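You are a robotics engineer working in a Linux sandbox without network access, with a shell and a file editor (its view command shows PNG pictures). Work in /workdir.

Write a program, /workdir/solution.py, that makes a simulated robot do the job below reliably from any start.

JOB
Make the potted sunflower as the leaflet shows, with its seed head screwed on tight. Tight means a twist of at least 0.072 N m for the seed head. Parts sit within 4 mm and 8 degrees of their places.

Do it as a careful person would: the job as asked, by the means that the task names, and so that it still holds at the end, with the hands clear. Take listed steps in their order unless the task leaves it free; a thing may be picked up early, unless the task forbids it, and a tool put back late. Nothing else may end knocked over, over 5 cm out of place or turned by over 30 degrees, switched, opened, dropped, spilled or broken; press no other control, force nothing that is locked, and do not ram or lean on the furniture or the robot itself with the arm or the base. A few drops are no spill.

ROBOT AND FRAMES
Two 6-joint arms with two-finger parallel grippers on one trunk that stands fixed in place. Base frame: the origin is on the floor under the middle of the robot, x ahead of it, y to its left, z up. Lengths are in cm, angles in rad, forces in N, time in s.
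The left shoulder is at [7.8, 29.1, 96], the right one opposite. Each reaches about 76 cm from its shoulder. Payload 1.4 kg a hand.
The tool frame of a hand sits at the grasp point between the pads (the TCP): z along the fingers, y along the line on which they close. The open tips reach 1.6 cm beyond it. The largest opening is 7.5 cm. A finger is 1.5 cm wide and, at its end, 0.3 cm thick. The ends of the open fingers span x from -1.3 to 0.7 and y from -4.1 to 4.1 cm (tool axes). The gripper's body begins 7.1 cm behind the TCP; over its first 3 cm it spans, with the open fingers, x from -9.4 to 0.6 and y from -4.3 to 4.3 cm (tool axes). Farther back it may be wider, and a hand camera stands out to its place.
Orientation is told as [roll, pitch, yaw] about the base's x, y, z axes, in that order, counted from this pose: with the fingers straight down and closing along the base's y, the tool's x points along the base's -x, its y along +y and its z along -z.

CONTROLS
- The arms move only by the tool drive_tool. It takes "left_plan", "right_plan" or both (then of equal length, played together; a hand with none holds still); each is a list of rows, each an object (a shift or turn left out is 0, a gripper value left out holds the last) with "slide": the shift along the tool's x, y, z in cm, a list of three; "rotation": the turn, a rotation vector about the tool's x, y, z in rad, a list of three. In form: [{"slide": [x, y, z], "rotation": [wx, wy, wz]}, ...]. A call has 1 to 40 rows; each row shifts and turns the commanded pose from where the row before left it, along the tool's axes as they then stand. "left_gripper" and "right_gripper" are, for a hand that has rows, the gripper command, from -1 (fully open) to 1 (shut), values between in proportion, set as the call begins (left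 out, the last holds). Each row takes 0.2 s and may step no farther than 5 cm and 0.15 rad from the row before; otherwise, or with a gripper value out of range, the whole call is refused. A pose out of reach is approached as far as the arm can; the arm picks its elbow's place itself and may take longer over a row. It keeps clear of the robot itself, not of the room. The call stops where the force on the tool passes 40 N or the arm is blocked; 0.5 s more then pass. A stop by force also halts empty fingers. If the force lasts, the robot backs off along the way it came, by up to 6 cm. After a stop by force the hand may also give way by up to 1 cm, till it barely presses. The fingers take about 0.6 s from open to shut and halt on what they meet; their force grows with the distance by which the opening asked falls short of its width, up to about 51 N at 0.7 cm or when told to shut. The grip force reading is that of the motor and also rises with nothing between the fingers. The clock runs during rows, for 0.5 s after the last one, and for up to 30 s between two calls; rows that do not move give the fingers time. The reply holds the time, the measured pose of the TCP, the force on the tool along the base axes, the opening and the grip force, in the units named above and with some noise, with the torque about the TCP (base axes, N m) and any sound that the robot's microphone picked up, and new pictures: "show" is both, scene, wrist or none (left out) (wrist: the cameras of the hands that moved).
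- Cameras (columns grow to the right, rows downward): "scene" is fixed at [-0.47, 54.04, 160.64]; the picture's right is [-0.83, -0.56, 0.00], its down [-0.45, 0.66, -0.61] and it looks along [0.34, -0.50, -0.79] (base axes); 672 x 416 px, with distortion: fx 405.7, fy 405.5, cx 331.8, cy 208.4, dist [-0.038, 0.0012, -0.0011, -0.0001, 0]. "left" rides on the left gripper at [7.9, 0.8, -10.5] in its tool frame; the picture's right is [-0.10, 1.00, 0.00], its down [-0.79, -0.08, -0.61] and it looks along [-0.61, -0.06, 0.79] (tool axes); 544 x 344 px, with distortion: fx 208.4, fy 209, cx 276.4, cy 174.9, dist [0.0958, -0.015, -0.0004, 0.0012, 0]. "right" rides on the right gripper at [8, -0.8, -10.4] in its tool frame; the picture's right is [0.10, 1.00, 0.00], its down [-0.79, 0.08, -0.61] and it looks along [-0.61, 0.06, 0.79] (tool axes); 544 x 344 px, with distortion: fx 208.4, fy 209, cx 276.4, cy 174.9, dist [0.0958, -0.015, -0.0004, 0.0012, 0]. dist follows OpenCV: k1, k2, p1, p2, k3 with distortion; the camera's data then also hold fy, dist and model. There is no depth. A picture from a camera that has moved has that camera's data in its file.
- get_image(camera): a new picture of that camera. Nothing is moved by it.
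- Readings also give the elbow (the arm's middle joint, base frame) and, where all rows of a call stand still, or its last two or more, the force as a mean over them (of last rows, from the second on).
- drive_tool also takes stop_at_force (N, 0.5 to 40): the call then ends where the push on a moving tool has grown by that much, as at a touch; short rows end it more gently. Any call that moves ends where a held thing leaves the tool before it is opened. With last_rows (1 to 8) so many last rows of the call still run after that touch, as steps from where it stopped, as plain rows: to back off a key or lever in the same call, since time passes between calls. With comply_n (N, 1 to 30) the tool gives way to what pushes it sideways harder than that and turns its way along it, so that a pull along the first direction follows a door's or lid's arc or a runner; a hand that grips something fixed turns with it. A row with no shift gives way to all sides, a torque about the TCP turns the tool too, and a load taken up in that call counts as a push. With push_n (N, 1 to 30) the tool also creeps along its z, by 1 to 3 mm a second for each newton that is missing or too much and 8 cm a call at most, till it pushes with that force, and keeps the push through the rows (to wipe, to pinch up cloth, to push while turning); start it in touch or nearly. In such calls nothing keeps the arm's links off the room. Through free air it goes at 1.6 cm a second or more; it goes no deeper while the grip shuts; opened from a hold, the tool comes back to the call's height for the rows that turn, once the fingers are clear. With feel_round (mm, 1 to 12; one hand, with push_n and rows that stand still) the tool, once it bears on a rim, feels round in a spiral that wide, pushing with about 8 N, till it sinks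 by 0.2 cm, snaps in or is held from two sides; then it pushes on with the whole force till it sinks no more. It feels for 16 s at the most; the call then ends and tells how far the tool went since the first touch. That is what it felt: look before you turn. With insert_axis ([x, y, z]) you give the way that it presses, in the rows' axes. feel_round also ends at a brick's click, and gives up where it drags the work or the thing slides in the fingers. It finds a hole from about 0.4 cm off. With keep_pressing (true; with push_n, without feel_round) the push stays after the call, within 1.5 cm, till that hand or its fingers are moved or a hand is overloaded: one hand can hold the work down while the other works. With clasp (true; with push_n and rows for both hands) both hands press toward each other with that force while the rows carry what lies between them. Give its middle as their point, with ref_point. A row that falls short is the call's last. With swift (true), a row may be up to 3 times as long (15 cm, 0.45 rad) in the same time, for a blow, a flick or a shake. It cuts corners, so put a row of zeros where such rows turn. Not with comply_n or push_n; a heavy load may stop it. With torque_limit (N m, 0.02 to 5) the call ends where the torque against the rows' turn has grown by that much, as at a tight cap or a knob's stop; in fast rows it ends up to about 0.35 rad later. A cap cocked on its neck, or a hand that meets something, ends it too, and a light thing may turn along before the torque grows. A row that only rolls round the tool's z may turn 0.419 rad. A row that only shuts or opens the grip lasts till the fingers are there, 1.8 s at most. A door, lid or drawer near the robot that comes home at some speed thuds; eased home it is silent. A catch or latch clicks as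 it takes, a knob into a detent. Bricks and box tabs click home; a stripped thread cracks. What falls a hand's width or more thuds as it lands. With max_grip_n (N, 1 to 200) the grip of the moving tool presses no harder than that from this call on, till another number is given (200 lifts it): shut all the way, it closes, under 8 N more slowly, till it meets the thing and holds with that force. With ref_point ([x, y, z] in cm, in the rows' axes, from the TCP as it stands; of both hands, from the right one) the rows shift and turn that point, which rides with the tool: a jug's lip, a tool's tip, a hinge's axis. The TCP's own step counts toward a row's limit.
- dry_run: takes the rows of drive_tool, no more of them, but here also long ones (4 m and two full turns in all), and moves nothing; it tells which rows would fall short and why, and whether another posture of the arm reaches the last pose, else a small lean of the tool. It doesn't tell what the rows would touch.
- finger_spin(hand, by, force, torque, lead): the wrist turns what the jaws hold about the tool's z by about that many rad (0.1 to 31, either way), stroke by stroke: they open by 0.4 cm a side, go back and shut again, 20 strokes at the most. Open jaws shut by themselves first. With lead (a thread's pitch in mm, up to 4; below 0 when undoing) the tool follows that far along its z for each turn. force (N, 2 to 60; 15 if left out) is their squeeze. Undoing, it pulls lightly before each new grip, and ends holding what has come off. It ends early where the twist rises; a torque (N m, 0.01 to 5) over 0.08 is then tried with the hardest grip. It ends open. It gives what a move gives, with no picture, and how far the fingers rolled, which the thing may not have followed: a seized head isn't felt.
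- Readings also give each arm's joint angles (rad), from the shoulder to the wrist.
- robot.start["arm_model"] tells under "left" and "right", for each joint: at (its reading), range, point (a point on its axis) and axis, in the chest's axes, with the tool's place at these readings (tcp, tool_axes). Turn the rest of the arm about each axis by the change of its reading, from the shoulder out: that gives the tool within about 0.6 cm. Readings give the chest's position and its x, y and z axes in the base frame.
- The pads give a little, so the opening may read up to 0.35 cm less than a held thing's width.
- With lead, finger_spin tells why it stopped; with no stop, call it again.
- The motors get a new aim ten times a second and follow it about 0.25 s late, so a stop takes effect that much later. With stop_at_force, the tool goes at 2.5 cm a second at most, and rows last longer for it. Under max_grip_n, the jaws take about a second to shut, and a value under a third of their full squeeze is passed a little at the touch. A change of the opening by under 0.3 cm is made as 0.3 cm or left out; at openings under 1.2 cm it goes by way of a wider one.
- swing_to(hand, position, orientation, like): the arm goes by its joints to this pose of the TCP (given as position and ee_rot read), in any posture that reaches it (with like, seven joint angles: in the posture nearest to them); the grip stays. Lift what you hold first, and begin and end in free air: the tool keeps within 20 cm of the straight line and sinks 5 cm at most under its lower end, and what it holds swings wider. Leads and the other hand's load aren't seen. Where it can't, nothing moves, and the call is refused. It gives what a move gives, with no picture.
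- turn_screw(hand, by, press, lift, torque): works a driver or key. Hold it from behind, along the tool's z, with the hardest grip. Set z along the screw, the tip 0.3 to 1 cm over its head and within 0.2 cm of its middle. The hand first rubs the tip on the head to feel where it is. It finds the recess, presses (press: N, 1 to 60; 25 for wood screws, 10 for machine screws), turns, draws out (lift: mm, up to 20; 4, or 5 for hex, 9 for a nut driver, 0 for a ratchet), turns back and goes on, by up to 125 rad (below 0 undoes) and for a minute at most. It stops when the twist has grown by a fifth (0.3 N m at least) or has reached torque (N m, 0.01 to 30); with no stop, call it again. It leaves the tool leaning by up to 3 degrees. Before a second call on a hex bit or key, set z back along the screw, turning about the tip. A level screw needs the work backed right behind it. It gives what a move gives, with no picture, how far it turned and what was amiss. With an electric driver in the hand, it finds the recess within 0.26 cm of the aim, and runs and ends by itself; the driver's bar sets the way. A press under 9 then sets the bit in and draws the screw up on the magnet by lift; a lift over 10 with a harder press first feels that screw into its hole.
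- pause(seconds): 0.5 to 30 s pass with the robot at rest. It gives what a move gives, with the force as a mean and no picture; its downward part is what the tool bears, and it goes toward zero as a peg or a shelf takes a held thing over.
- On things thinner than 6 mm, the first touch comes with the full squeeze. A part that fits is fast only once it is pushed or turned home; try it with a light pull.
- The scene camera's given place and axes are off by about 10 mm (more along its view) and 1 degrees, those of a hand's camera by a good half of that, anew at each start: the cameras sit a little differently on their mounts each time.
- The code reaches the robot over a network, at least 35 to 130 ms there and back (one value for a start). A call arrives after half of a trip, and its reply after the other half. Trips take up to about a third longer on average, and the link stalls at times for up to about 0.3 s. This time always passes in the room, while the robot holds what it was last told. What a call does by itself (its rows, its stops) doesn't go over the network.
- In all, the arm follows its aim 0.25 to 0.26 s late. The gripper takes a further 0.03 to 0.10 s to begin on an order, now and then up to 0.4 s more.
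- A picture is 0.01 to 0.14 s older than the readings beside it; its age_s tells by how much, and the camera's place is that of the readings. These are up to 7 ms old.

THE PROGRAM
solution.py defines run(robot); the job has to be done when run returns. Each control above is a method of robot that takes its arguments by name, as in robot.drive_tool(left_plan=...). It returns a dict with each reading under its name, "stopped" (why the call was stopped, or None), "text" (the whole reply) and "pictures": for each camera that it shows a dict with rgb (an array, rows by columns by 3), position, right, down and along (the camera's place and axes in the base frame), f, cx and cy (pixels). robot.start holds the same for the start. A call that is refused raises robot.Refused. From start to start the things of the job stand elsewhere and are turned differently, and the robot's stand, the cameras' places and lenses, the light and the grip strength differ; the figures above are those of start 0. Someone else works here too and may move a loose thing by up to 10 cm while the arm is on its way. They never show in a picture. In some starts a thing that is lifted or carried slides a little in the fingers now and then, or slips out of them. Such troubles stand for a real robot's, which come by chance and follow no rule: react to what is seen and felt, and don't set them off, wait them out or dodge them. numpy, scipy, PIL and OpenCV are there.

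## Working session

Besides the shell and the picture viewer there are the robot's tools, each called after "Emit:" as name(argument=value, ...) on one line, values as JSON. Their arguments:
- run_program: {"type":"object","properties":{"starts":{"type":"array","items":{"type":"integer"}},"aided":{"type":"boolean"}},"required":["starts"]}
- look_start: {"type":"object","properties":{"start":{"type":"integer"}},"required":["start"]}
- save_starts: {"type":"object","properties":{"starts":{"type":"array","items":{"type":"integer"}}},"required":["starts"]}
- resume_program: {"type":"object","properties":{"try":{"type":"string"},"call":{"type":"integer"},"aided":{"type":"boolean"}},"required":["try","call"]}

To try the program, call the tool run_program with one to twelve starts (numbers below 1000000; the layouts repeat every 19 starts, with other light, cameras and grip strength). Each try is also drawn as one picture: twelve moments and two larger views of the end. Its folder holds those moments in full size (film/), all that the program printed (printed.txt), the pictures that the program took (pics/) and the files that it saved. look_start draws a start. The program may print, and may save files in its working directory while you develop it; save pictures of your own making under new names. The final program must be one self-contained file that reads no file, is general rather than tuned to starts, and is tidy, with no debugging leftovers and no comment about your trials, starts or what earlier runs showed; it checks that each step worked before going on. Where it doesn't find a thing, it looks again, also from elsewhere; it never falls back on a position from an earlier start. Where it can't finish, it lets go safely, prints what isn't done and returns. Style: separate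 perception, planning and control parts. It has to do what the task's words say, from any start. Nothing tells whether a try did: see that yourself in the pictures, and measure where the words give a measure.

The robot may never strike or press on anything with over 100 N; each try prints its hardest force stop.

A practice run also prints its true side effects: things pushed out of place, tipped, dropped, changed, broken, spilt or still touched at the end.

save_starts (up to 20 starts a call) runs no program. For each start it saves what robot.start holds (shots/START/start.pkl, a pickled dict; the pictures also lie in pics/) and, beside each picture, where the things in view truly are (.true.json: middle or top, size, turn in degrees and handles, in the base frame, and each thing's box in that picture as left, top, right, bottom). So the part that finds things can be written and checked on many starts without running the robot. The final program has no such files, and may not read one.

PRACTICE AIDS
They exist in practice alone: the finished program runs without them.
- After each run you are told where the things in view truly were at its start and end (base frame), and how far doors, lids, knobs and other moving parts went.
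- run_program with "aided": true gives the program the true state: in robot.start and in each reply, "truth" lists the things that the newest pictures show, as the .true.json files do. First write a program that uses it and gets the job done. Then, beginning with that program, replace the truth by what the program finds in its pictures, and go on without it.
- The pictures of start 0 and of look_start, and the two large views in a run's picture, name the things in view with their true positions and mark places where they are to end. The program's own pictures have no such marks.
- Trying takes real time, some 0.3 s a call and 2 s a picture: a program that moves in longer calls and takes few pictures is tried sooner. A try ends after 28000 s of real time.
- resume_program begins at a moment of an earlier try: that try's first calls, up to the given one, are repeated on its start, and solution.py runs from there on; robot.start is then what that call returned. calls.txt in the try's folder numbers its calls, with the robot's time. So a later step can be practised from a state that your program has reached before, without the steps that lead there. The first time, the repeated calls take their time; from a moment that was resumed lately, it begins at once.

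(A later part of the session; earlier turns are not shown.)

```bash
cd /workdir/dev; sed -n 1,260p p6_plan.py
```

```text
# =============================================================================== planning

FINGERTIP = np.array([0.0, 0.0, 1.6])
DRAWN_BACK = frame(origin=[0, 0, -4.5])    # where a hand goes when it has let go
STEM_SEAT = 5.6                            # height of the planted stem's foot over the table
# the parts in the leaflet's order, with the heights of their seats on the stem
SEATS = {STEM: 0.0, LEAVES: STEM_FLANGE, CALYX: STEM_SHOULDER, LARGE_RING: STEM_SHOULDER + 1.2,
         SMALL_RING: STEM_SHOULDER + 2.7, SEED_HEAD: STEM_SHOULDER + 4.2}
THREAD_START = 19.1                        # where the seed head comes to rest before it is turned
STEM_PITCHES, HUB_PITCHES = (0.9, 0.8, 1.0), (0.4, 0.5, 0.6, 0.7, 0.8)  # of a hand that takes a part to its seat
ANY_PITCHES = (-0.7, -0.5, -0.3, -0.1, 0.1, 0.3, 0.5, 0.65, 0.8)
PINCHES = ((1.0, 0.95), (1.0, 0.85), (1.0, 1.05), (0.85, 0.95), (0.85, 1.1), (0.7, 1.1))  # slant, pitch
PLATFORM = (upright([2.0, 0.0, 79.0]), (16.0, 46.0), 0.0, 7.5)
TIP_SPHERES = 8


@dataclass
class Unrest:
    """How far things may have moved since they were last seen, and how far off their edges are sought."""
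    pot: float
    lean: float
    held: float
    camera: float
    reaches: tuple


STILL = Unrest(0.08, 0.008, 0.1, 0.2, (7, 4, 3, 2, 2))
TOUCHED = Unrest(0.08, 0.03, 0.25, 0.5, (16, 11, 7, 4, 3, 2, 2))
MOVED = Unrest(1.0, 0.03, 0.5, 0.5, (30, 22, 16, 11, 7, 4, 3, 2, 2))


def entry_height(kind):
    """The height, in its mate's frame, at which a part first meets its mate."""
    return SOIL_HEIGHT - STEM_SEAT if kind is STEM else STEM_LENGTH


def hand_spheres(opening):
    """Spheres (x, y, z, radius) that fill the hand, in the tool frame; the first TIP_SPHERES are its fingertips."""
    finger = np.array([[0.6, 0.15, 1.6, 0.0], [-0.7, 0.15, 1.6, 0.0], [0.0, 0.1, 0.8, 0.6], [-0.8, 0.2, -0.6, 1.3],
                       [-0.4, 0.6, -2.6, 1.2], [-2.8, 0.3, -2.8, 1.4], [-0.7, 1.2, -4.8, 1.6],
                       [-3.8, 0.6, -4.8, 1.6], [-7.4, 1.0, -6.6, 1.8]]) + [0, opening / 2, 0, 0]
    palm = [[x, y, -8.8, 2.2] for x in (-1.3, -4.4, -7.5) for y in (-2.8, 0, 2.8)]
    rest = [[-4.4, 0, -12.5, 3.6], [-4.4, 0, -17, 4.8], [4, 0, -11.5, 1.8], [8, 0, -11.2, 2.1]]
    return np.vstack([np.hstack([finger, finger * [1, -1, 1, 1]]).reshape(-1, 4), palm, rest])


def sample_points(kind):
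    """Some points over a part's surface and along its axis."""
    corners = np.vstack(kind.pieces)
    axis = np.outer(np.linspace(0, STEM_LENGTH if kind is STEM else kind.height, 14), UP)
    return np.vstack([corners[::len(corners) // 29], axis])


def blocks_of(kind, pose):
    """Upright rounded blocks (pose, half sizes, corner radius, height) that hold a thing."""
    if kind is POT:
        return [(pose, (0, 0), 5.0, 6.7), (shifted(pose, 6.7 * UP), (0, 0), POT_RADIUS, POT_HEIGHT - 6.7)]
    if kind is STEM:
        return [(pose, (0, 0), 0.8, STEM_SHOULDER), (pose, (0, 0), 0.3, STEM_LENGTH)]
    x, y, z = np.abs(np.vstack(kind.pieces)).max(0)
    return [(pose, (x - y, 0), y, z)] if kind is LEAVES else [(pose, (0, 0), x, z)]


def gaps(spheres, blocks):
    """The least distance from each set of spheres, of shape (..., count, 4), to any block."""
    least = np.inf
    for pose, halves, radius, height in blocks:
        local = apply(inverse(pose), spheres[..., :3])
        side = length(np.maximum(np.abs(local[..., :2]) - halves, 0)) - radius - 1e-3
        end = np.abs(local[..., 2] - height / 2) - height / 2
        distance = np.hypot(np.maximum(side, 0), np.maximum(end, 0)) + np.minimum(np.maximum(side, end), 0)
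        least = np.minimum(least, np.min(distance - spheres[..., 3], -1))
    return least


def grip_frame(kind, heading, pitch):
    """The pose, in a part's own frame, of a hand that grips it from this heading."""
    tool = hand_frame(0.0, heading, pitch)
    lowest_corner = apply(tool, FINGERTIP + [0.6 * np.sign(pitch), 0, 0])
    behind = {STEM: -0.15, SEED_HEAD: 0.25}.get(kind, 0.2) * np.sign(pitch)
    return shifted(tool, kind.grip * UP - behind * level(heading) - lowest_corner)


def fallen_grips(pose, any_way):
    """Poses, in a fallen stem's frame, of a hand that grips it: at its thick part and toward its tip, or any way."""
    down = heading_of(-pose[2, :3])
    leans = [(1.1, 0), (1.2, 0), (1.3, 0)]
    if any_way:
        leans += [(pitch, 0) for pitch in (1.55, 1.85, 2.1)] + [(pitch, np.pi) for pitch in (1.0, 1.3, 1.6, 1.85)]
    tools = [(hand_frame(0.0, down + aside, pitch, roll), down + aside)
             for (pitch, roll), aside in product(leans, (0.0, -0.25, 0.25))]
    return [shifted(tool, height * UP + 0.3 * level(heading) - apply(tool, FINGERTIP))
            for height in ((6.0, 4.0, 11.5) if any_way else (6.0,)) for tool, heading in tools]


def backed_off(kind, pose, grip, distance):
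    """The hand's pose on its way in to a grip."""
    way = level(yaw_of(pose @ grip)) if stands(kind, pose) else UP
    return shifted(pose @ grip, distance * way)


def pinch_frame(side, height, slant, pitch):
    """The pose, from the pot's foot, of shut fingers whose tips touch it behind its middle, too low to tip it."""
    tool = hand_frame(0.0, -side * slant, pitch, -side * 1.0)
    return shifted(tool, 5.0 * level(side * (1.7 - 0.7 * slant)) + height * UP - apply(tool, FINGERTIP))


def station(arm, reach, azimuth, height, pitch, swivel):
    """The tool pose for a place given from the arm's base; azimuth and swivel count toward the middle."""
    point = arm.base + reach * level(-arm.side * azimuth)
    return hand_frame([*point[:2], height], -arm.side * (azimuth + swivel), pitch)


class Scene:
    """What is known of the things: where they were last seen, and which a hand holds."""

    def __init__(self):
        self.boards = []
        self.fixtures = [PLATFORM, (upright([50.0, 0.0, TABLE - 5]), (80.0, 90.0), 0.0, 5.0)]
        self.seen = {}   # kind: Sighting
        self.held = {}   # arm: (kind, its pose in the tool frame)
        self.built = []  # the parts that are in their places

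    def plant(self, pot, unrest, turned):
        """Guesses for the pot, turned by some angle, and for the parts in it; and who rides on whom."""
        foot, spin = np.r_[self.seen[POT].point[:2], TABLE], turn(UP * turned)
        spread = doubt(unrest.pot, 0.02, 0.002, 0.25 * unrest.pot)
        things, riders = {pot: Sighting(upright(foot, yaw_of(self.seen[POT].pose) + turned), spread)}, []
        for kind in self.built:
            if kind is STEM:
                pose = frame(spin @ self.seen[STEM].pose[:3, :3], foot + STEM_SEAT * UP)
                things[STEM] = Sighting(pose, doubt(0.08, 0.03, unrest.lean, 0.005))
            else:
                on_stem, spread = inverse(self.seen[STEM].pose) @ self.seen[kind].pose, doubt(0.02, 0.04, 0.01, 0.03)
                if unrest is not STILL:
                    on_stem = upright((on_stem[2, 3] if kind is SEED_HEAD else SEATS[kind]) * UP, yaw_of(on_stem))
                    spread = doubt(0.04, 0.1, 0.025, 0.15)
                things[kind] = Sighting(things[STEM].pose @ on_stem, spread)
            riders.append((kind, pot if kind is STEM else STEM))
        return things, riders

    def in_fingers(self, arm, slack):
        """A guess for what a hand holds: it may slide and turn between the pads, but its axis stays midway."""
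        kind, pose = self.held[arm]
        nip = apply(pose, apply(inverse(pose), FINGERTIP / 2)[2] * UP)
        pose = arm.pose @ shifted(pose, [0, -0.035 * arm.side - nip[1], 0])
        across, axis = np.outer(arm.pose[:3, 1], arm.pose[:3, 1]), np.outer(pose[:3, 2], pose[:3, 2])
        spread = block_diag(slack ** 2 * (np.eye(3) - across) + 0.03 ** 2 * across,
                            (0.3 * slack) ** 2 * (np.eye(3) - 0.999 * (kind is STEM) * axis))
        carry = lever(pose[:3, 3] - apply(arm.pose, nip))
        return Sighting(pose, carry @ spread @ carry.T)

    def mate(self, kind):
        """The frame in which a part's seat is given: the stem's, or for the stem that of its seat in the pot."""
        if kind is STEM:
            return upright(self.seen[POT].point + STEM_SEAT * UP, yaw_of(self.seen[POT].pose))
        return self.seen[STEM].pose

    def over_seat(self, kind, pose):
        """How far a part at this pose is above its seat; infinite if it is not on the plant's axis."""
        point = apply(inverse(self.mate(kind)), pose[:3, 3])
        return point[2] - SEATS[kind] if length(point[:2]) < 0.6 else np.inf

    def on_plant(self, kind, pose):
        return self.over_seat(kind, pose) < entry_height(kind) - SEATS[kind] - 0.15

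    def carried(self, arm):
        return arm.pose @ self.held[arm][1]

    def move_plant(self, shift):
        """Notes that the pot has gone along the table, with all that is in it."""
        for kind in (POT, *self.built):
            self.seen[kind].pose = shifted(self.seen[kind].pose, shift * [1, 1, 0])

    def keep_off_leaflet(self):
        """The leaflet leans back from just behind the pot; that room is never entered."""
        pot = self.seen[POT].point
        self.fixtures += [(upright(pot + [19 + 0.33 * height, 0, height]), (10.0, 19.0), 0.0, 4.0)
                          for height in range(0, 24, 4)]

    def may_hold(self, point):
        """Whether a thing of the job may be at this point of the table."""
        return point[0] < 68 and gaps(np.r_[point[:2], TABLE + 3.9, 0.0][None], self.fixtures) > 0

    def past_boards(self, points, inset=0.0):
        """For each point, the level shift that leads to it from the nearest board; 0 over a board."""
        halves, shifts = BOARD_HALVES - inset, []
        for board in self.boards:
            places = apply(inverse(board), points)[:, :2]
            shifts.append((places - np.clip(places, -halves, halves)) @ board[:3, :2].T)
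        return np.array(shifts)[np.argmin(length(np.array(shifts)), 0), np.arange(len(points))]

    def settle(self, kind):
        """Corrects a loose part's pose by how things rest.

        The stem stands square in its holder, the seed head lies flat or propped on a board's edge,
        and nothing is sunk into a board or the table.
        """
        seen = self.seen[kind]
        if stands(kind, seen.pose):
            board = min(self.boards, key=lambda pose: length(pose[:3, 3] - seen.point))
            seen.pose = upright(seen.point, yaw_of(board))
            return
        if kind is SEED_HEAD:
            middle = apply(seen.pose, [kind.height * 0.8 * UP])
            beyond = self.past_boards(middle)[0]
            tilt = np.arcsin(BOARD_THICKNESS / (1.55 + length(beyond))) * (0.15 < length(beyond) < 2.1)
            seen.pose = turned_about(seen.pose, middle[0],
                                     turn(np.cross(UP, unit(beyond)) * tilt) @ turn_onto(seen.axis, UP))
        points = apply(seen.pose, np.vstack(kind.pieces))
        ground = TABLE + BOARD_THICKNESS * (length(self.past_boards(points, 0.4)) == 0)
        seen.pose = shifted(seen.pose, np.clip(np.max(ground - points[:, 2]), 0, 0.8) * UP)

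    def board_blocks(self):
        return [(pose, BOARD_HALVES, 0.0, BOARD_THICKNESS) for pose in self.boards]

    def board_corners(self):
        return np.array([apply(pose, BOARD.pieces[0][::2]) for pose in self.boards])

    def thing_blocks(self, ignoring=()):
        return [block for kind, thing in self.seen.items() if kind not in ignoring
                for block in blocks_of(kind, thing.pose)]

    def blocks(self, ignoring=()):
        return self.fixtures + self.board_blocks() + self.thing_blocks(ignoring)


class Planner:
    """Chooses poses and routes that are in reach and clear of the things and of the other arm."""

    def __init__(self, body, scene):
        self.body, self.scene = body, scene
        self.home = {arm: arm.joints_for(station(arm, 21, -0.15, 102, 0.3, 0.0)) for arm in body.arms}

    def spheres(self, arm, q, opening=None, loaded=True):
        """Spheres that fill the arm, the hand and what it holds, at these joint angles."""
        local = hand_spheres(arm.opening if opening is None else opening)
        if loaded and arm in self.scene.held:
            kind, pose = self.scene.held[arm]
            points = apply(pose, sample_points(kind))
            local = np.vstack([local, np.c_[points, np.full(len(points), 0.4)]])
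        pivots = arm.pivots_at(q)
        links = [pivots[..., joint, :] + share * (pivots[..., joint - 1, :] - pivots[..., joint, :])
                 for joint, share in ((4, 0), (3, 0), (3, 0.25), (3, 0.5), (3, 0.75), (2, 0), (2, 0.3))]
        centres = np.concatenate([apply(arm.pose_at(q), local[:, :3]), np.stack(links, -2)], -2)
        radii = np.broadcast_to(np.r_[local[:, 3], [5.5] * len(links)], centres.shape[:-1])
        return np.concatenate([centres, radii[..., None]], -1)

    @staticmethod
    def off_platform(arm, q, opening=None):
        """The hand's distance from the robot's platform as the robot itself reckons it, by its readings."""
        local = hand_spheres(arm.opening if opening is None else opening)
        centres = apply(arm.chain.forward(q), local[:, :3])
        return gaps(np.concatenate([centres, 0 * centres[..., :1] + local[:, 3:]], -1), [PLATFORM])

    def clearance(self, arm, q, ignoring=(), opening=None, other_q=None, loaded=True, tips=1.0):
        """The arm's least distance from the things and the other arm, for each row of q.

        Where the fingertips are to be steered by sight, their distance counts as tips times as large.
        """
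```

```bash
cd /workdir/dev; sed -n 261,510p p6_plan.py
```

```text
        own = self.spheres(arm, q, opening, loaded)
        other = self.body.other(arm)
        theirs = self.spheres(other, other.q if other_q is None else other_q).reshape(-1, 4)
        apart = (cdist(own[..., :3].reshape(-1, 3), theirs[:, :3]) - theirs[:, 3]).min(1)
        apart = apart.reshape(own.shape[:-1]) - own[..., 3]
        near, far = (gaps(some, self.scene.blocks(ignoring)) for some in np.split(own, [TIP_SPHERES], -2))
        return np.min([tips * near, far, apart.min(-1) - 1.0, self.off_platform(arm, q, opening)], 0)

    def rate(self, arm, poses, ignoring=(), **options):
        """Joint angles for poses, their clearance (below 0 if out of reach) and the joints' spare travel."""
        seed = np.zeros(poses.shape[:-2] + (6,)) + [0, 0.5, 1.4, 1.0, 1.57, 0]
        seed[..., 0] = arm.heading_to(poses[..., :3, 3])
        q, arrived = arm.solve(poses, seed)
        room = np.full(arrived.shape, -9.0)
        if arrived.any():
            room[arrived] = self.clearance(arm, q[arrived], ignoring, **options)
        spare = np.minimum(q - arm.chain.low, arm.chain.upper_ends(q, arm.chain.high) - q) - JOINT_MARGIN
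        return q, room, np.min(spare * [1, 1, 0.3, 1, 1, 1], -1)

    def route(self, arm, goal, ignoring=()):
        """Waypoints of joint angles to goal: straight there, or by way of poses higher up and farther back."""
        ends = np.array([arm.q, goal])
        tight = np.minimum(self.clearance(arm, ends, ignoring), 2.5)
        tips = arm.pose_at(ends)[:, :3, 3]

        def legs(starts, stops):
            """For each leg: its length, plus a price for coming near things."""
            q = np.linspace(starts, stops, 16, axis=1)
            points = arm.pose_at(q)[..., :3, 3]
            wanted = np.minimum(2.5, np.min(tight + 0.2 * length(points[..., None, :] - tips), -1))
            short = np.max(wanted - self.clearance(arm, q, ignoring), -1).clip(0)
            return length(np.diff(points, axis=1)).sum(-1) + 8 * length(stops - starts) + 40 * short, short

        price, short = legs(ends[:1], ends[1:])
        if short[0] < 0.25:
            return [goal]
        options = [(price[0], short[0], [goal])]
        vias = []
        for q, pose in zip(ends, arm.pose_at(ends)):
            back = -level(arm.heading_to(pose[:3, 3]))
            shifts = [rise * UP + retreat * back for rise, retreat in
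                      ((5, 0), (12, 0), (2, 7), (8, 8), (18, 6), (8, 16), (22, 16), (0, 13))]
            vias.append(arm.solve(np.array([shifted(pose, shift) for shift in shifts]), q)[0])
        first, last = np.vstack([ends[:1], vias[0]]), np.vstack([ends[1:], vias[1]])
        out, home = legs(ends[[0] * len(first)], first), legs(last, ends[[1] * len(last)])
        for i, via in enumerate(first):
            if out[1][i] < 1.5:
                across = legs(np.tile(via, (len(last), 1)), last)
                options += [(out[0][i] + across[0][j] + home[0][j], max(out[1][i], across[1][j], home[1][j]),
                             [via, last[j], goal]) for j in range(len(last))]
        _, short, waypoints = min(options, key=lambda option: option[0])
        if short > 1.8:
            raise Trouble(f"there is no clear way for the {arm.name} arm")
        return waypoints

    def camera_poses(self, arm, point, azimuths, distances, elevations, sides, rises):
        """Tool poses whose camera has point that far to the side of, and above, the middle of its view."""
        poses = []
        for azimuth, distance, elevation, side, rise in product(azimuths, distances, elevations, sides, rises):
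            pose = hand_frame(0.0, azimuth + side, 0.914 - elevation - rise)
            camera = point + distance * (np.sin(elevation) * UP - np.cos(elevation) * level(azimuth))
            poses.append(shifted(pose, camera - apply(pose, inverse(arm.grip)[:3, 3])))
        return np.array(poses)

    def best(self, arm, poses, merits, ignoring=(), least_room=1.0, **options):
        """The joint angles of the pose with the most merit and room, or None."""
        q, room, spare = self.rate(arm, poses, ignoring, **options)
        score = np.where(room > least_room, merits + 0.3 * np.minimum(room, 3) + 2 * np.minimum(spare, 0.15), -np.inf)
        return q[np.argmax(score)] if np.isfinite(score.max()) else None

    def overlook(self, arm, point, distance):
        """Joint angles that look down on point from about this distance, with shut fingers out of the way."""
        azimuths = arm.heading_to(point) + np.linspace(-0.9, 0.9, 7)
        poses = self.camera_poses(arm, point, azimuths, distance * np.array([1, 1.2, 1.5]), (0.6, 0.8, 1.0),
                                  (0,), (-0.35,))
        sight = apply(poses, inverse(arm.grip)[None, :3, 3])[:, 0] - point
        return self.best(arm, poses, 2 * unit(sight)[:, 2] - 3 * length(sight) / distance, least_room=2.0)

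    def watch(self, arm, point, elevation, holder_q):
        """Joint angles from which this arm sees point from the side of the other one, clear of its holder_q."""
        across = unit((self.body.other(arm).camera_at(holder_q[0])[:3, 3] - point) * [1, 1, 0])
        azimuths = arm.heading_to(point) + np.linspace(-0.6, 0.9, 7) * -arm.side
        poses = self.camera_poses(arm, point, azimuths, (16, 18, 21, 25, 30), elevation + np.array([-0.15, 0, 0.15]),
                                  (-0.45, 0.45), (-0.15,))
        sight = apply(poses, inverse(arm.grip)[None, :3, 3])[:, 0] - point
        apart = angle_between(sight * [1, 1, 0], across)
        merits = 4 * np.sin(apart) - 0.2 * length(sight) - 2 * np.abs(np.arcsin(unit(sight)[:, 2]) - elevation)
        return self.best(arm, poses, merits, least_room=2.0, other_q=holder_q, opening=0.0)

    def reach_to(self, points):
        """How far points are from the farther arm."""
        return np.max([length((points - arm.base)[..., :2]) for arm in self.body.arms], 0)

    def work_spot(self):
        """A free place between the boards, not close to the parts, where both arms reach over the top of the stem."""
        scene, pot = self.scene, self.scene.seen[POT].point
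        front = np.sort(scene.board_corners()[..., 0])[:, :2].mean()
        spots = np.vstack([pot, *([x, y, TABLE] for x in np.arange(max(front + 3.5, 34), pot[0] - 2)
                                  for y in pot[1] + np.arange(-12, 13) if abs(y - pot[1]) < pot[0] - x)])
        track = np.linspace(np.tile(pot, (len(spots), 1)), spots, 8, axis=1) + 0.8 * UP
        room = gaps(np.concatenate([track, np.full(track.shape[:2] + (1,), 4.6)], -1)[:, 1:],
                    scene.board_blocks() + scene.thing_blocks([POT, *scene.built]))
        crowding = sum(np.maximum(17 - length(spots - thing.point), 0) for kind, thing in scene.seen.items()
                       if kind not in (POT, *scene.built))
        cost = (np.maximum(self.reach_to(spots), 46) + 0.15 * length(spots - pot) + 0.4 * crowding
                + 1.5 * np.maximum(3 - room, 0))
        cost[1:] += np.where(room[1:] < 0.7, np.inf, 2.0)
        return spots[np.argmin(cost)]

    def pull(self):
        """The shift that brings the pot toward its work spot, and each hand's pinch on it."""
        pot = self.scene.seen[POT].point
        whole = (self.work_spot() - pot) * [1, 1, 0]
        for share in (1.0, 0.75, 0.5):
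            pinches = {}
            for arm, height, (slant, pitch) in product(self.body.arms, (2.8, 3.7), PINCHES):
                pinch = pinch_frame(arm.side, height, slant, pitch)
                track = np.array([shifted(pinch, pot + part * share * whole + [0, arm.side * out, 0])
                                  for part, out in product(np.linspace(0, 1, 5), (0, 2.2))])
                if (arm not in pinches and self.rate(arm, track[:2], [POT], opening=0.0)[1].min() > 0.8
                        and self.rate(arm, track, [POT, *self.scene.built], opening=0.0)[1].min() > 0.8):
                    pinches[arm] = pinch
            if len(pinches) == 2:
                return share * whole, pinches
        return np.zeros(3), {}

    def rate_tracks(self, arm, tracks, ignoring, **options):
        """The merit of each track of tool poses: roomy, far from the joints' ends and straight ahead."""
        _, room, spare = self.rate(arm, tracks, ignoring, tips=8.0, **options)
        room, spare, first = room.min(-1), spare.min(-1), tracks[..., 0, :, :]
        askew = wrap(heading_of(first[..., :3, 1]) - np.pi / 2 - arm.heading_to(first[..., :3, 3]))
        stretch = np.maximum(length(first[..., :2, 3] - arm.base[:2]) - 47, 0)
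        merits = np.minimum(room, 2.2) + 5 * np.minimum(spare, 0.2) - 0.6 * askew ** 2 - 0.02 * stretch ** 2
        return np.where(room > 0.4, merits, -np.inf)

    def seat_track(self, kind):
        """The points over the plant between which a part is carried by hand."""
        heights = [entry_height(kind) + 2, SEATS[kind] + 1.6 * (kind is LEAVES)]
        return apply(self.scene.mate(kind), np.outer(heights, UP))

    def carrying(self, arm, kind, grip):
        """The yaw at which a part held with this grip is best carried to its seat, and its merit."""
        yaws = yaw_of(self.scene.mate(kind)) + np.arange(0, 6.28, np.pi / 2 if kind is STEM else 0.15)
        yaws = yaws[np.cos(yaws + heading_of(grip[:3, 2]) - arm.heading_to(self.scene.seen[POT].point)) > 0]
        tracks = np.array([[upright(point, yaw) @ grip for point in self.seat_track(kind)] for yaw in yaws])
        merits = self.rate_tracks(arm, tracks, [kind, *self.scene.built], loaded=False, opening=3.0)
        return yaws[np.argmax(merits)], merits.max()

    def sweep(self, arm, grip, centre):
        """The yaws, clockwise, through which a hand with this grip can turn a part that stands at centre."""
        yaws = arm.heading_to(centre) - yaw_of(grip) - np.pi + np.arange(0.9, -0.91, -0.1)
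        poses = np.array([upright(centre + UP, yaw) @ grip for yaw in yaws])
        _, room, spare = self.rate(arm, poses, SEATS, loaded=False, opening=6.0,
                                   other_q=self.home[self.body.other(arm)])
        return yaws[(room > 0.5) & (spare > 0.03)]

    def grips(self, kind, pose, any_way=False):
        """All ways (merit, arm, grip) to take a part that is at this pose, the best first."""
        ignoring = [kind] + self.scene.built * self.scene.on_plant(kind, pose)
        pitches, ways = STEM_PITCHES if kind is STEM else ANY_PITCHES if any_way else HUB_PITCHES, []
        for arm in self.body.arms:
            if kind is STEM and not stands(kind, pose):
                grips = fallen_grips(pose, any_way)
                flaws = [3 * abs((pose @ grip)[2, 1]) for grip in grips]
            else:
                headings = arm.heading_to(pose[:3, 3]) - yaw_of(pose) + np.linspace(-1.6, 1.6, 17)
                grips = [grip_frame(kind, heading, pitch) for heading in headings for pitch in pitches]
                flaws = [(0.5 if any_way else 2.0) * abs(pitch - 0.5)
                         + 0.4 * (kind is CALYX) * (1 - np.cos(kind.repeats * heading))
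                         for heading in headings for pitch in pitches]
            tracks = np.array([[pose @ grip, backed_off(kind, pose, grip, 4.5), shifted(pose @ grip, 4 * UP)]
                               for grip in grips])
            merits = self.rate_tracks(arm, tracks, ignoring, opening=2 * kind.radius + 1.4) - flaws
            ways += [(merit, arm, grip) for merit, grip in zip(merits, grips) if np.isfinite(merit)]
        return sorted(ways, key=lambda way: -way[0])

    def way_to_seat(self, kind, pose):
        """The best merit, arm and grip to take a part from this pose to its seat.

        A grip counts for less if it would not serve with the part a little tilted in it.
        """
        best, carrying = (-np.inf, None, None), {}
        for merit, arm, grip in self.grips(kind, pose):
            key = (arm, round(grip[2, 2], 3), round(yaw_of(grip), 3) if kind is STEM else 0)
            if key not in carrying:
                merits = [self.carrying(arm, kind, grip @ frame(turn([0, tilt, 0])))[1] for tilt in (0, -0.08, 0.08)]
                carrying[key] = (merits[0] + max(min(merits), -2.0)) / 2
            if merit + carrying[key] > best[0]:
                best = merit + carrying[key], arm, grip
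        return best

    def free_poses(self, arm, kind, pose, flatten=True):
        """Poses from which a part would lie flat and free on a board, handy for an arm; the best first."""
        scene = self.scene
        flat = frame(turn_onto(pose[:3, 2], unit(pose[:3, 2] * [1, 1, 0]) if kind is STEM else UP) @ pose[:3, :3])
        flat = shifted(flat, 0.8 * UP - 7 * flat[:3, 2]) if kind is STEM else flat
        if kind is not STEM and not flatten:
            flat = frame(pose[:3, :3], -(np.vstack(kind.pieces) @ pose[2, :3]).min() * UP)
        yaws = np.linspace(-1, 1, 7) - heading_of(flat[:3, 2]) if kind is STEM else np.arange(7) * 0.9
        footing = [[0, 0, 1], [0, 0, 13]] if kind is STEM else [[0, 0, 0]]
        places = product(np.arange(-10, 10.1, 2), np.arange(-6, 6.1, 2), [BOARD_THICKNESS])
        poses = []
        for place, board, yaw in product(places, scene.boards, yaws):
            point = apply(board, place)
            pose = upright(point, arm.heading_to(point) + yaw) @ flat
            if np.all(np.abs(apply(inverse(board) @ pose, footing)[:, :2]) < BOARD_HALVES - 1.5):
                poses.append(pose)
        poses = np.array(poses)
        points = apply(poses, sample_points(kind))
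        room = gaps(np.concatenate([points, np.zeros(points.shape[:2] + (1,))], -1),
                    [PLATFORM, *scene.fixtures[2:]] + scene.thing_blocks([kind]))
        reach = length(poses[:, :2, 3] - arm.base[:2])
        merits = np.minimum(room, 3) + 0.1 * np.minimum(room, 12) - 0.02 * (reach - 34) ** 2
        return poses[[k for k in np.argsort(-merits) if room[k] > 0.8]]

    def rate_setting(self, arm, kind, tools):
        """The merit of each tool pose for laying a part down and drawing back."""
        tracks = np.stack([tools, tools @ DRAWN_BACK, frame(origin=5 * UP) @ tools], -3)
        return self.rate_tracks(arm, tracks, [kind], loaded=False, opening=2 * kind.radius + 2)

    def way_down(self, arm):
        """The pose of a hand that lays what it holds flat on a free place, or None."""
        kind, pose = self.scene.held[arm]
        tools = self.free_poses(arm, kind, arm.pose @ pose)[:300] @ inverse(pose)
        merits = self.rate_setting(arm, kind, tools)
        return tools[np.argmax(merits - 0.005 * np.arange(len(tools)))] if np.isfinite(merits).any() else None

    def way_aside(self, kind):
        """The best merit, arm, grip and pose on a board to move a part to, so as to take it to its seat from there."""
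        pose, best = self.scene.seen[kind].pose, (-np.inf, None, None, None)
        ways = self.grips(kind, pose, any_way=True)
        for arm, flatten in product(dict.fromkeys(arm for _, arm, _ in ways), (True, False)):
            taking, _, grips = zip(*[way for way in ways if way[1] is arm][:6])
            poses, tried = self.free_poses(arm, kind, pose, flatten)[:250], []
            merits = np.minimum(taking, self.rate_setting(arm, kind, poses[:, None] @ np.array(grips)))
            for index in np.argsort(0.005 * np.arange(len(poses)) - merits.max(1)):
                point = poses[index, :3, 3]
                if len(tried) < 3 and merits[index].max() > best[0] and all(length(point - at) > 3 for at in tried):
                    tried.append(point)
                    lying = poses[index] if kind is STEM else upright(point, yaw_of(poses[index]))
                    merit = merits[index].max() + min(self.way_to_seat(kind, lying)[0] - 5.5, 0) - 0.3 * (not flatten)
                    if merit > best[0]:
                        best = merit, arm, grips[np.argmax(merits[index])], poses[index]
        return best
```

```bash
cd /workdir/dev; cat p7_hands.py
```

```text
# ========================================================================= guided moves

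SQUEEZE = 25.0  # N


class Hands:
    """Moves of the hands that are planned round the things and steered by sight."""

    def __init__(self, robot):
        self.body, self.scene = Body(robot), Scene()
        self.planner = Planner(self.body, self.scene)
        self.taken_at = {}  # arm: where its fingers took what they hold

    def go(self, arm, q, ignoring=()):
        if q is None:
            raise Trouble(f"the {arm.name} arm has no room where it is needed")
        if not self.body.travel({arm: self.planner.route(arm, q, ignoring)}):
            raise Trouble(f"the {arm.name} arm was stopped on its way")

    def go_to(self, arm, pose):
        q, room, _ = self.planner.rate(arm, pose[None])
        self.go(arm, q[0] if room[0] > -1 else None)

    def rest(self, *arms):
        for arm in arms:
            if np.abs(arm.q - self.planner.home[arm]).max() > 0.06:
                self.go(arm, self.planner.home[arm])
            if arm.opening > 0.2 and arm not in self.scene.held:
                self.body.set_opening({arm: 0.0})
            arm.drift = np.eye(4)

    def watch(self, holder, point, elevation, track=()):
        """Brings the other hand's camera to see point, clear of the holder and of its track of tool poses."""
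        arm = self.body.other(holder)
        holder_q = np.array([holder.q, *(holder.solve(pose)[0] for pose in track)])
        self.go(arm, self.planner.watch(arm, point, elevation, holder_q))

    def fit_plant(self, views, unrest=TOUCHED, pot=POT, newest=None, turned=0.0):
        """Fits the plant, what is held and perhaps a new part's guess (kind, pose in its mate) to the views.

        Gives the Sightings, the cameras' poses and the plant's support in the view where it is least.
        """
        things, riders = self.scene.plant(pot, unrest, turned)
        if newest:
            kind, pose = newest
            things[kind] = Sighting(self.scene.mate(kind) @ pose, doubt(0.1, 1.0, 0.05, 0.005 if kind is STEM else 0.2))
            riders.append((kind, pot if kind is STEM else STEM))
        plant = list(things)
        for arm, (kind, _) in self.scene.held.items():
            things[kind] = self.scene.in_fingers(arm, unrest.held)
            riders.append((kind, views[arm]))
        slack = np.square(unrest.camera) * doubt(1.0, 0.65, 0.022, 0.022)
        found, cameras = measure_together(things, {view: slack for view in views.values()}, unrest.reaches, riders)
        support = min(matched_share([found[kind].outlines[k] for kind in plant]) for k in range(len(views)))
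        found[POT] = found.pop(pot)
        return found, cameras, support

    def adopt(self, found, cameras):
        """Takes over a fit of the plant, and corrects the arms by it."""
        for view, camera in cameras.items():
            view.arm.drift = camera @ inverse(view.camera) @ view.arm.drift
        for arm, (kind, _) in self.scene.held.items():
            self.scene.held[arm] = kind, inverse(arm.pose) @ found.pop(kind).pose
        self.scene.seen.update(found)

    def look_both(self):
        return {arm: self.body.look(arm) for arm in self.body.arms}

    def sight(self, unrest=TOUCHED, pot=POT, views=None):
        """Measures the plant and what is held with both cameras; allows for more where that does not fit."""
        views = views or self.look_both()

        def fit(unrest, turned=0.0):
            found, cameras, support = self.fit_plant(views, unrest, pot, turned=turned)
            return min([support] + [found[kind].support for kind, _ in self.scene.held.values()]), found, cameras

        best = fit(unrest)
        if best[0] < SURE:
            turns = np.linspace(0, np.pi, 8, endpoint=False) if LEAVES in self.scene.built else [0.0]
            wider = max((fit(MOVED, turned) for turned in turns), key=lambda result: result[0])
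            print("  wide", self.body.robot.n, round(best[0], 2), round(wider[0], 2))  # dbg
            best = wider if wider[0] > best[0] + 0.08 else best
        if best[0] < LIKELY:
            raise Trouble("the plant, or what is held, is not where it should be")
        self.adopt(*best[1:])
        return views

    def see_on_plant(self, kind, views, yaw=0.0):
        """Looks for a part on the plant's axis, from its seat up; tells whether it is there."""
        turns = np.arange(0, 2 * np.pi / kind.repeats - 0.1, 0.52) if kind.repeats else [0.0]
        for turned, height in product(turns, np.arange(SEATS[kind], entry_height(kind), 1.2)):
            found, cameras, support = self.fit_plant(views, newest=(kind, upright(height * UP, yaw + turned)))
            if min(support, found[kind].support) > SURE:
                self.adopt(found, cameras)
                return True
        return False

    def observe(self, arm, kind, spread, tilt):
        """Measures a part anew with the camera of the hand that is at it."""
        scene, view, guess = self.scene, self.body.look(arm), self.scene.seen[kind].pose
        if scene.on_plant(kind, guess):
            found, cameras, _ = self.fit_plant({arm: view}, newest=(kind, inverse(scene.mate(kind)) @ guess))
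        else:
            loose = doubt(spread, 0.4, 0.01, 0.001) if stands(kind, guess) else doubt(spread, 0.6 * spread, tilt, 0.1)
            found, cameras = {kind: measure(kind, [view], guess, loose, (16, 11, 7, 4, 3, 2))}, {}
        if found[kind].support < FAINT:
            raise Trouble(f"the {kind.name} is not where it was")
        self.adopt(found, cameras)
        return found[kind].pose

    def hover(self, arm, point, entry, swing, gap, within, leeway):
        """Makes one move toward holding a carried point, turned by swing, a gap over entry.

        If no move is needed, it gives how far the point has to be dipped to get there.
        """
        body, rise, drift = self.body, point[2] - entry[2], self.body.dip_drift(arm, point)
        miss = (entry - point - drift * rise) * [1, 1, 0]
        print("line", self.body.robot.n, miss[:2], round(rise, 2), turn_vector(swing).round(3))  # dbg
        if length(miss) > 0.5 or length(turn_vector(swing)) > leeway or rise > gap + 1.5:
            target = entry + (UP - drift) * (gap + 0.55 + min(0.3 * length(miss), 0.6) * (rise < gap + 2))
            body.slide(arm, shifted(turned_about(arm.pose, point, swing), target - point), 0.5)
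        elif not 0.2 + 0.5 * length(miss) < rise < gap + 0.5:
            body.dip(arm, point, rise - gap)
        elif length(miss) > within:
            body.trim(arm, point, miss, 0.7 * within)
        else:
            return rise
        return None

    def reach_round(self, arm, kind, grip):
        """Steers the open fingers round a part by sight; the hand follows its tilt where there is room to."""
        body, higher = self.body, 0.0
        for attempt in range(14):
            pose = self.observe(arm, kind, 0.7, 0.04 if kind is SEED_HEAD else 0.12)
            goal = shifted(pose @ grip, higher * UP)
            point, entry = apply(arm.pose, FINGERTIP), apply(goal, FINGERTIP)
            q, arrived = arm.solve(goal)
            if not arrived or self.planner.off_platform(arm, q) < 0.1:
                goal = shifted(arm.pose, entry - point)
            miss = turn(-UP * heading_of(goal[:3, 1])) @ (point - entry)
            room = np.array([0.5, 0.4, 0.6] if stands(kind, pose) else [0.45, 0.8 if kind is STEM else 0.25, 0.22])
            room[2] += 0.2 * (arm.force[2] > 3)
            if np.all(np.abs(miss) < room * (1 + 0.08 * attempt)):
                print("  pick", attempt, miss, arm.force)  # dbg
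                return
            if stands(kind, pose):
                body.slide(arm, backed_off(kind, pose, grip, 1.7 * (length(miss) > 3)), 0.5)
            elif arm.bears:  # a fingertip has landed: on the part, or on the bench, which it then keeps off
                print("line bears", body.robot.n, miss, arm.force)  # dbg
                higher = min(higher + np.clip(miss[2], 0.05, 0.3) * (miss[2] < 0.7), 0.4)
                self.shift(arm, 1.2 * UP)
            elif abs(body.dip_drift(arm, point) @ goal[:3, 1]) > 0.35:  # a dip would take a finger across the part
                print("line side", body.robot.n, miss)  # dbg
                body.slide(arm, shifted(goal, 1.6 * (miss[2] > 3 or miss[2] > 0.8 and abs(miss[0]) > 0.4) * UP), 0.5)
            else:
                rise = self.hover(arm, point, entry, goal[:3, :3] @ arm.pose[:3, :3].T, 0.9, 0.15, 0.15)
                if rise:
                    body.dip(arm, point, rise)
        raise Trouble(f"the fingers could not be brought round the {kind.name}")

    def grasp(self, arm, kind, grip):
        """Takes hold of a part."""
        body, scene = self.body, self.scene
        body.set_opening({arm: 3.4 if kind is STEM else 2 * kind.radius + 1.5})
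        self.go_to(arm, backed_off(kind, scene.seen[kind].pose, grip, 4.5))
        self.reach_round(arm, kind, grip)
        body.set_opening({arm: 0.0}, SQUEEZE)
        if not (0.6 < arm.opening < 1.8 if kind is STEM else -0.6 < arm.opening - 2 * kind.radius < 0.3):
            raise Trouble(f"the fingers did not close on the {kind.name}")
        scene.held[arm] = kind, inverse(arm.pose) @ self.observe(arm, kind, 0.3, 0.1)
        print("  corner", turn(-UP * yaw_of(grip)) @ apply(inverse(scene.held[arm][1]), [0.6, 0, 1.6]), arm.opening)  # dbg
        arm.held_width, self.taken_at[arm] = arm.opening, arm.pose
        del scene.seen[kind]

    def let_go(self, arm):
        """Opens the fingers and draws them back along themselves, as far as the arm's reach allows."""
        body, scene = self.body, self.scene
        body.ease(arm)
        if arm in scene.held:
            scene.seen[scene.held[arm][0]] = scene.in_fingers(arm, 0.3)
            del scene.held[arm]
        body.set_opening({arm: min(arm.opening + 1.8, FULL_OPENING)})
        body.drive({arm: arm.solve(between(arm.pose, arm.pose @ DRAWN_BACK, 0.6))[0]})

    def shift(self, arm, shift):
        """Moves the hand in a straight line, as far as the arm's reach allows."""
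        self.body.drive({arm: arm.solve(between(arm.pose, shifted(arm.pose, shift), 0.5))[0]}, free=False)

    def lift_off(self, arm):
        """Lifts a part that was just taken, after drawing it out from under the pot's rim.

        A stem that sticks in its holder, so that its board comes up too, is let down again.
        """
        kind, pose = self.scene.held[arm][0], self.scene.carried(arm)
        points = apply(pose, np.vstack(kind.pieces)) - self.scene.seen[POT].point
        nearest = min(points * [1, 1, 0], key=length)
        if points[:, 2].min() < POT_HEIGHT - 2 and length(nearest) < POT_RADIUS + 1.5:
            self.shift(arm, 0.8 * UP + (POT_RADIUS + 2) * unit(nearest) - nearest)
        self.shift(arm, 5 * UP)
        if stands(kind, pose):
            force, moment = self.body.feel(arm, 3)
            print("  lifted", force, moment)  # dbg
            if force[2] < -3.3 or length(moment[:2]) > 0.12:
                self.shift(arm, (self.taken_at[arm] - arm.pose)[:3, 3] - 0.3 * UP)
                self.let_go(arm)
                raise Trouble("the stem stuck in its holder")

    def set_down(self, arm, pose):
        """Lowers the hand to this pose and lets go of what it holds."""
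        self.go_to(arm, shifted(pose, 5 * UP))
        self.body.slide(arm, pose, 0.4, free=False)
        self.let_go(arm)
        self.rest(arm)

    def put_away(self, arm):
        """Lays what a hand holds on a free place, or else where it was taken from."""
        pose = self.planner.way_down(arm)
        self.set_down(arm, self.taken_at[arm] if pose is None else pose)

    def place(self, arm, kind, height, twist=0.0):
        """Slides the held part, upright, to this height on its mate's axis."""
        part, mate = self.scene.carried(arm), self.scene.mate(kind)
        swing = turn(UP * twist) @ turn_onto(part[:3, 2], mate[:3, 2])
        goal = shifted(turned_about(arm.pose, part[:3, 3], swing), apply(mate, height * UP) - part[:3, 3])
        self.body.slide(arm, goal, 0.3, free=False)

    def height_of(self, arm, kind):
        """How high the held part is in its mate's frame."""
        return apply(inverse(self.scene.mate(kind)), self.scene.carried(arm)[:3, 3])[2]

    def sunk_in(self, arm, kind, height):
        """Whether the held part has got into, or over, the opening at this height of its mate."""
        point = apply(inverse(self.scene.mate(kind)), self.scene.carried(arm)[:3, 3])
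        return length(point[:2]) < 0.5 and point[2] < height - 0.25

    def line_up(self, arm, kind, height, within, offset, twist):
        """Brings the held part over this height on its mate's axis; gives how far over it is, or None if it is in."""
        for attempt in range(16):
            self.sight(STILL if attempt else TOUCHED, POT_HOLE if kind is STEM else POT)
            part, mate = self.scene.carried(arm), self.scene.mate(kind)
            if self.sunk_in(arm, kind, height):
                return None
            spin = wrap(yaw_of(mate) + twist - yaw_of(part), np.pi / 2) if kind is STEM else 0.0
            swing = turn(UP * spin) @ turn_onto(part[:3, 2], mate[:3, 2])
            leeway = (0.07 if kind is SEED_HEAD else 0.04) + 0.004 * attempt
            rise = self.hover(arm, part[:3, 3], apply(mate, height * UP) + offset, swing, 0.65,
                              within * (1 + 0.06 * attempt), leeway)
            if rise:
                return rise
        raise Trouble(f"the {kind.name} could not be lined up")

    def enter(self, arm, kind, height, within):
        """Sets the held part into, or over, the opening at this height of its mate, till it has sunk in."""
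        for attempt, twist in enumerate((0.0, 0.1, -0.1, 0.23, -0.23, 0.38, -0.38, 0.54, -0.54, 0.7, -0.7)):
            offset = 0.06 * (attempt > 1) * (kind is not STEM) * level(2.4 * attempt) * np.sqrt(attempt)
            rise = self.line_up(arm, kind, height, within, offset, twist)
            if rise:
                self.body.dip(arm, self.scene.carried(arm)[:3, 3], rise + (0.75 if kind is SEED_HEAD else 0.9))
                self.sight()
            if 0.12 < height - self.height_of(arm, kind) < (0.3 if kind is SEED_HEAD else 0.5):
                self.body.dip(arm, self.scene.carried(arm)[:3, 3], 0.5)
                self.sight()
            print("dip", height, apply(inverse(self.scene.mate(kind)), self.scene.carried(arm)[:3, 3]), arm.force)  # dbg
            if self.sunk_in(arm, kind, height):
                return
            self.body.dip(arm, self.scene.carried(arm)[:3, 3], min(self.height_of(arm, kind) - height, 0) - 0.6)
        raise Trouble(f"the {kind.name} would not go in")

    def swing(self, arm, grip, centre, start, end, free=False):
        """Turns a hand with this grip about the vertical through centre, from one yaw to another."""
        yaws = np.linspace(start, end, int(abs(end - start) / 0.1) + 2)[1:]
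        path = arm.joints_for(np.array([upright(centre, yaw) @ grip for yaw in yaws]))
        if not self.body.drive({arm: path}, free):
            raise Trouble(f"the {arm.name} hand was stopped in its turn")
```

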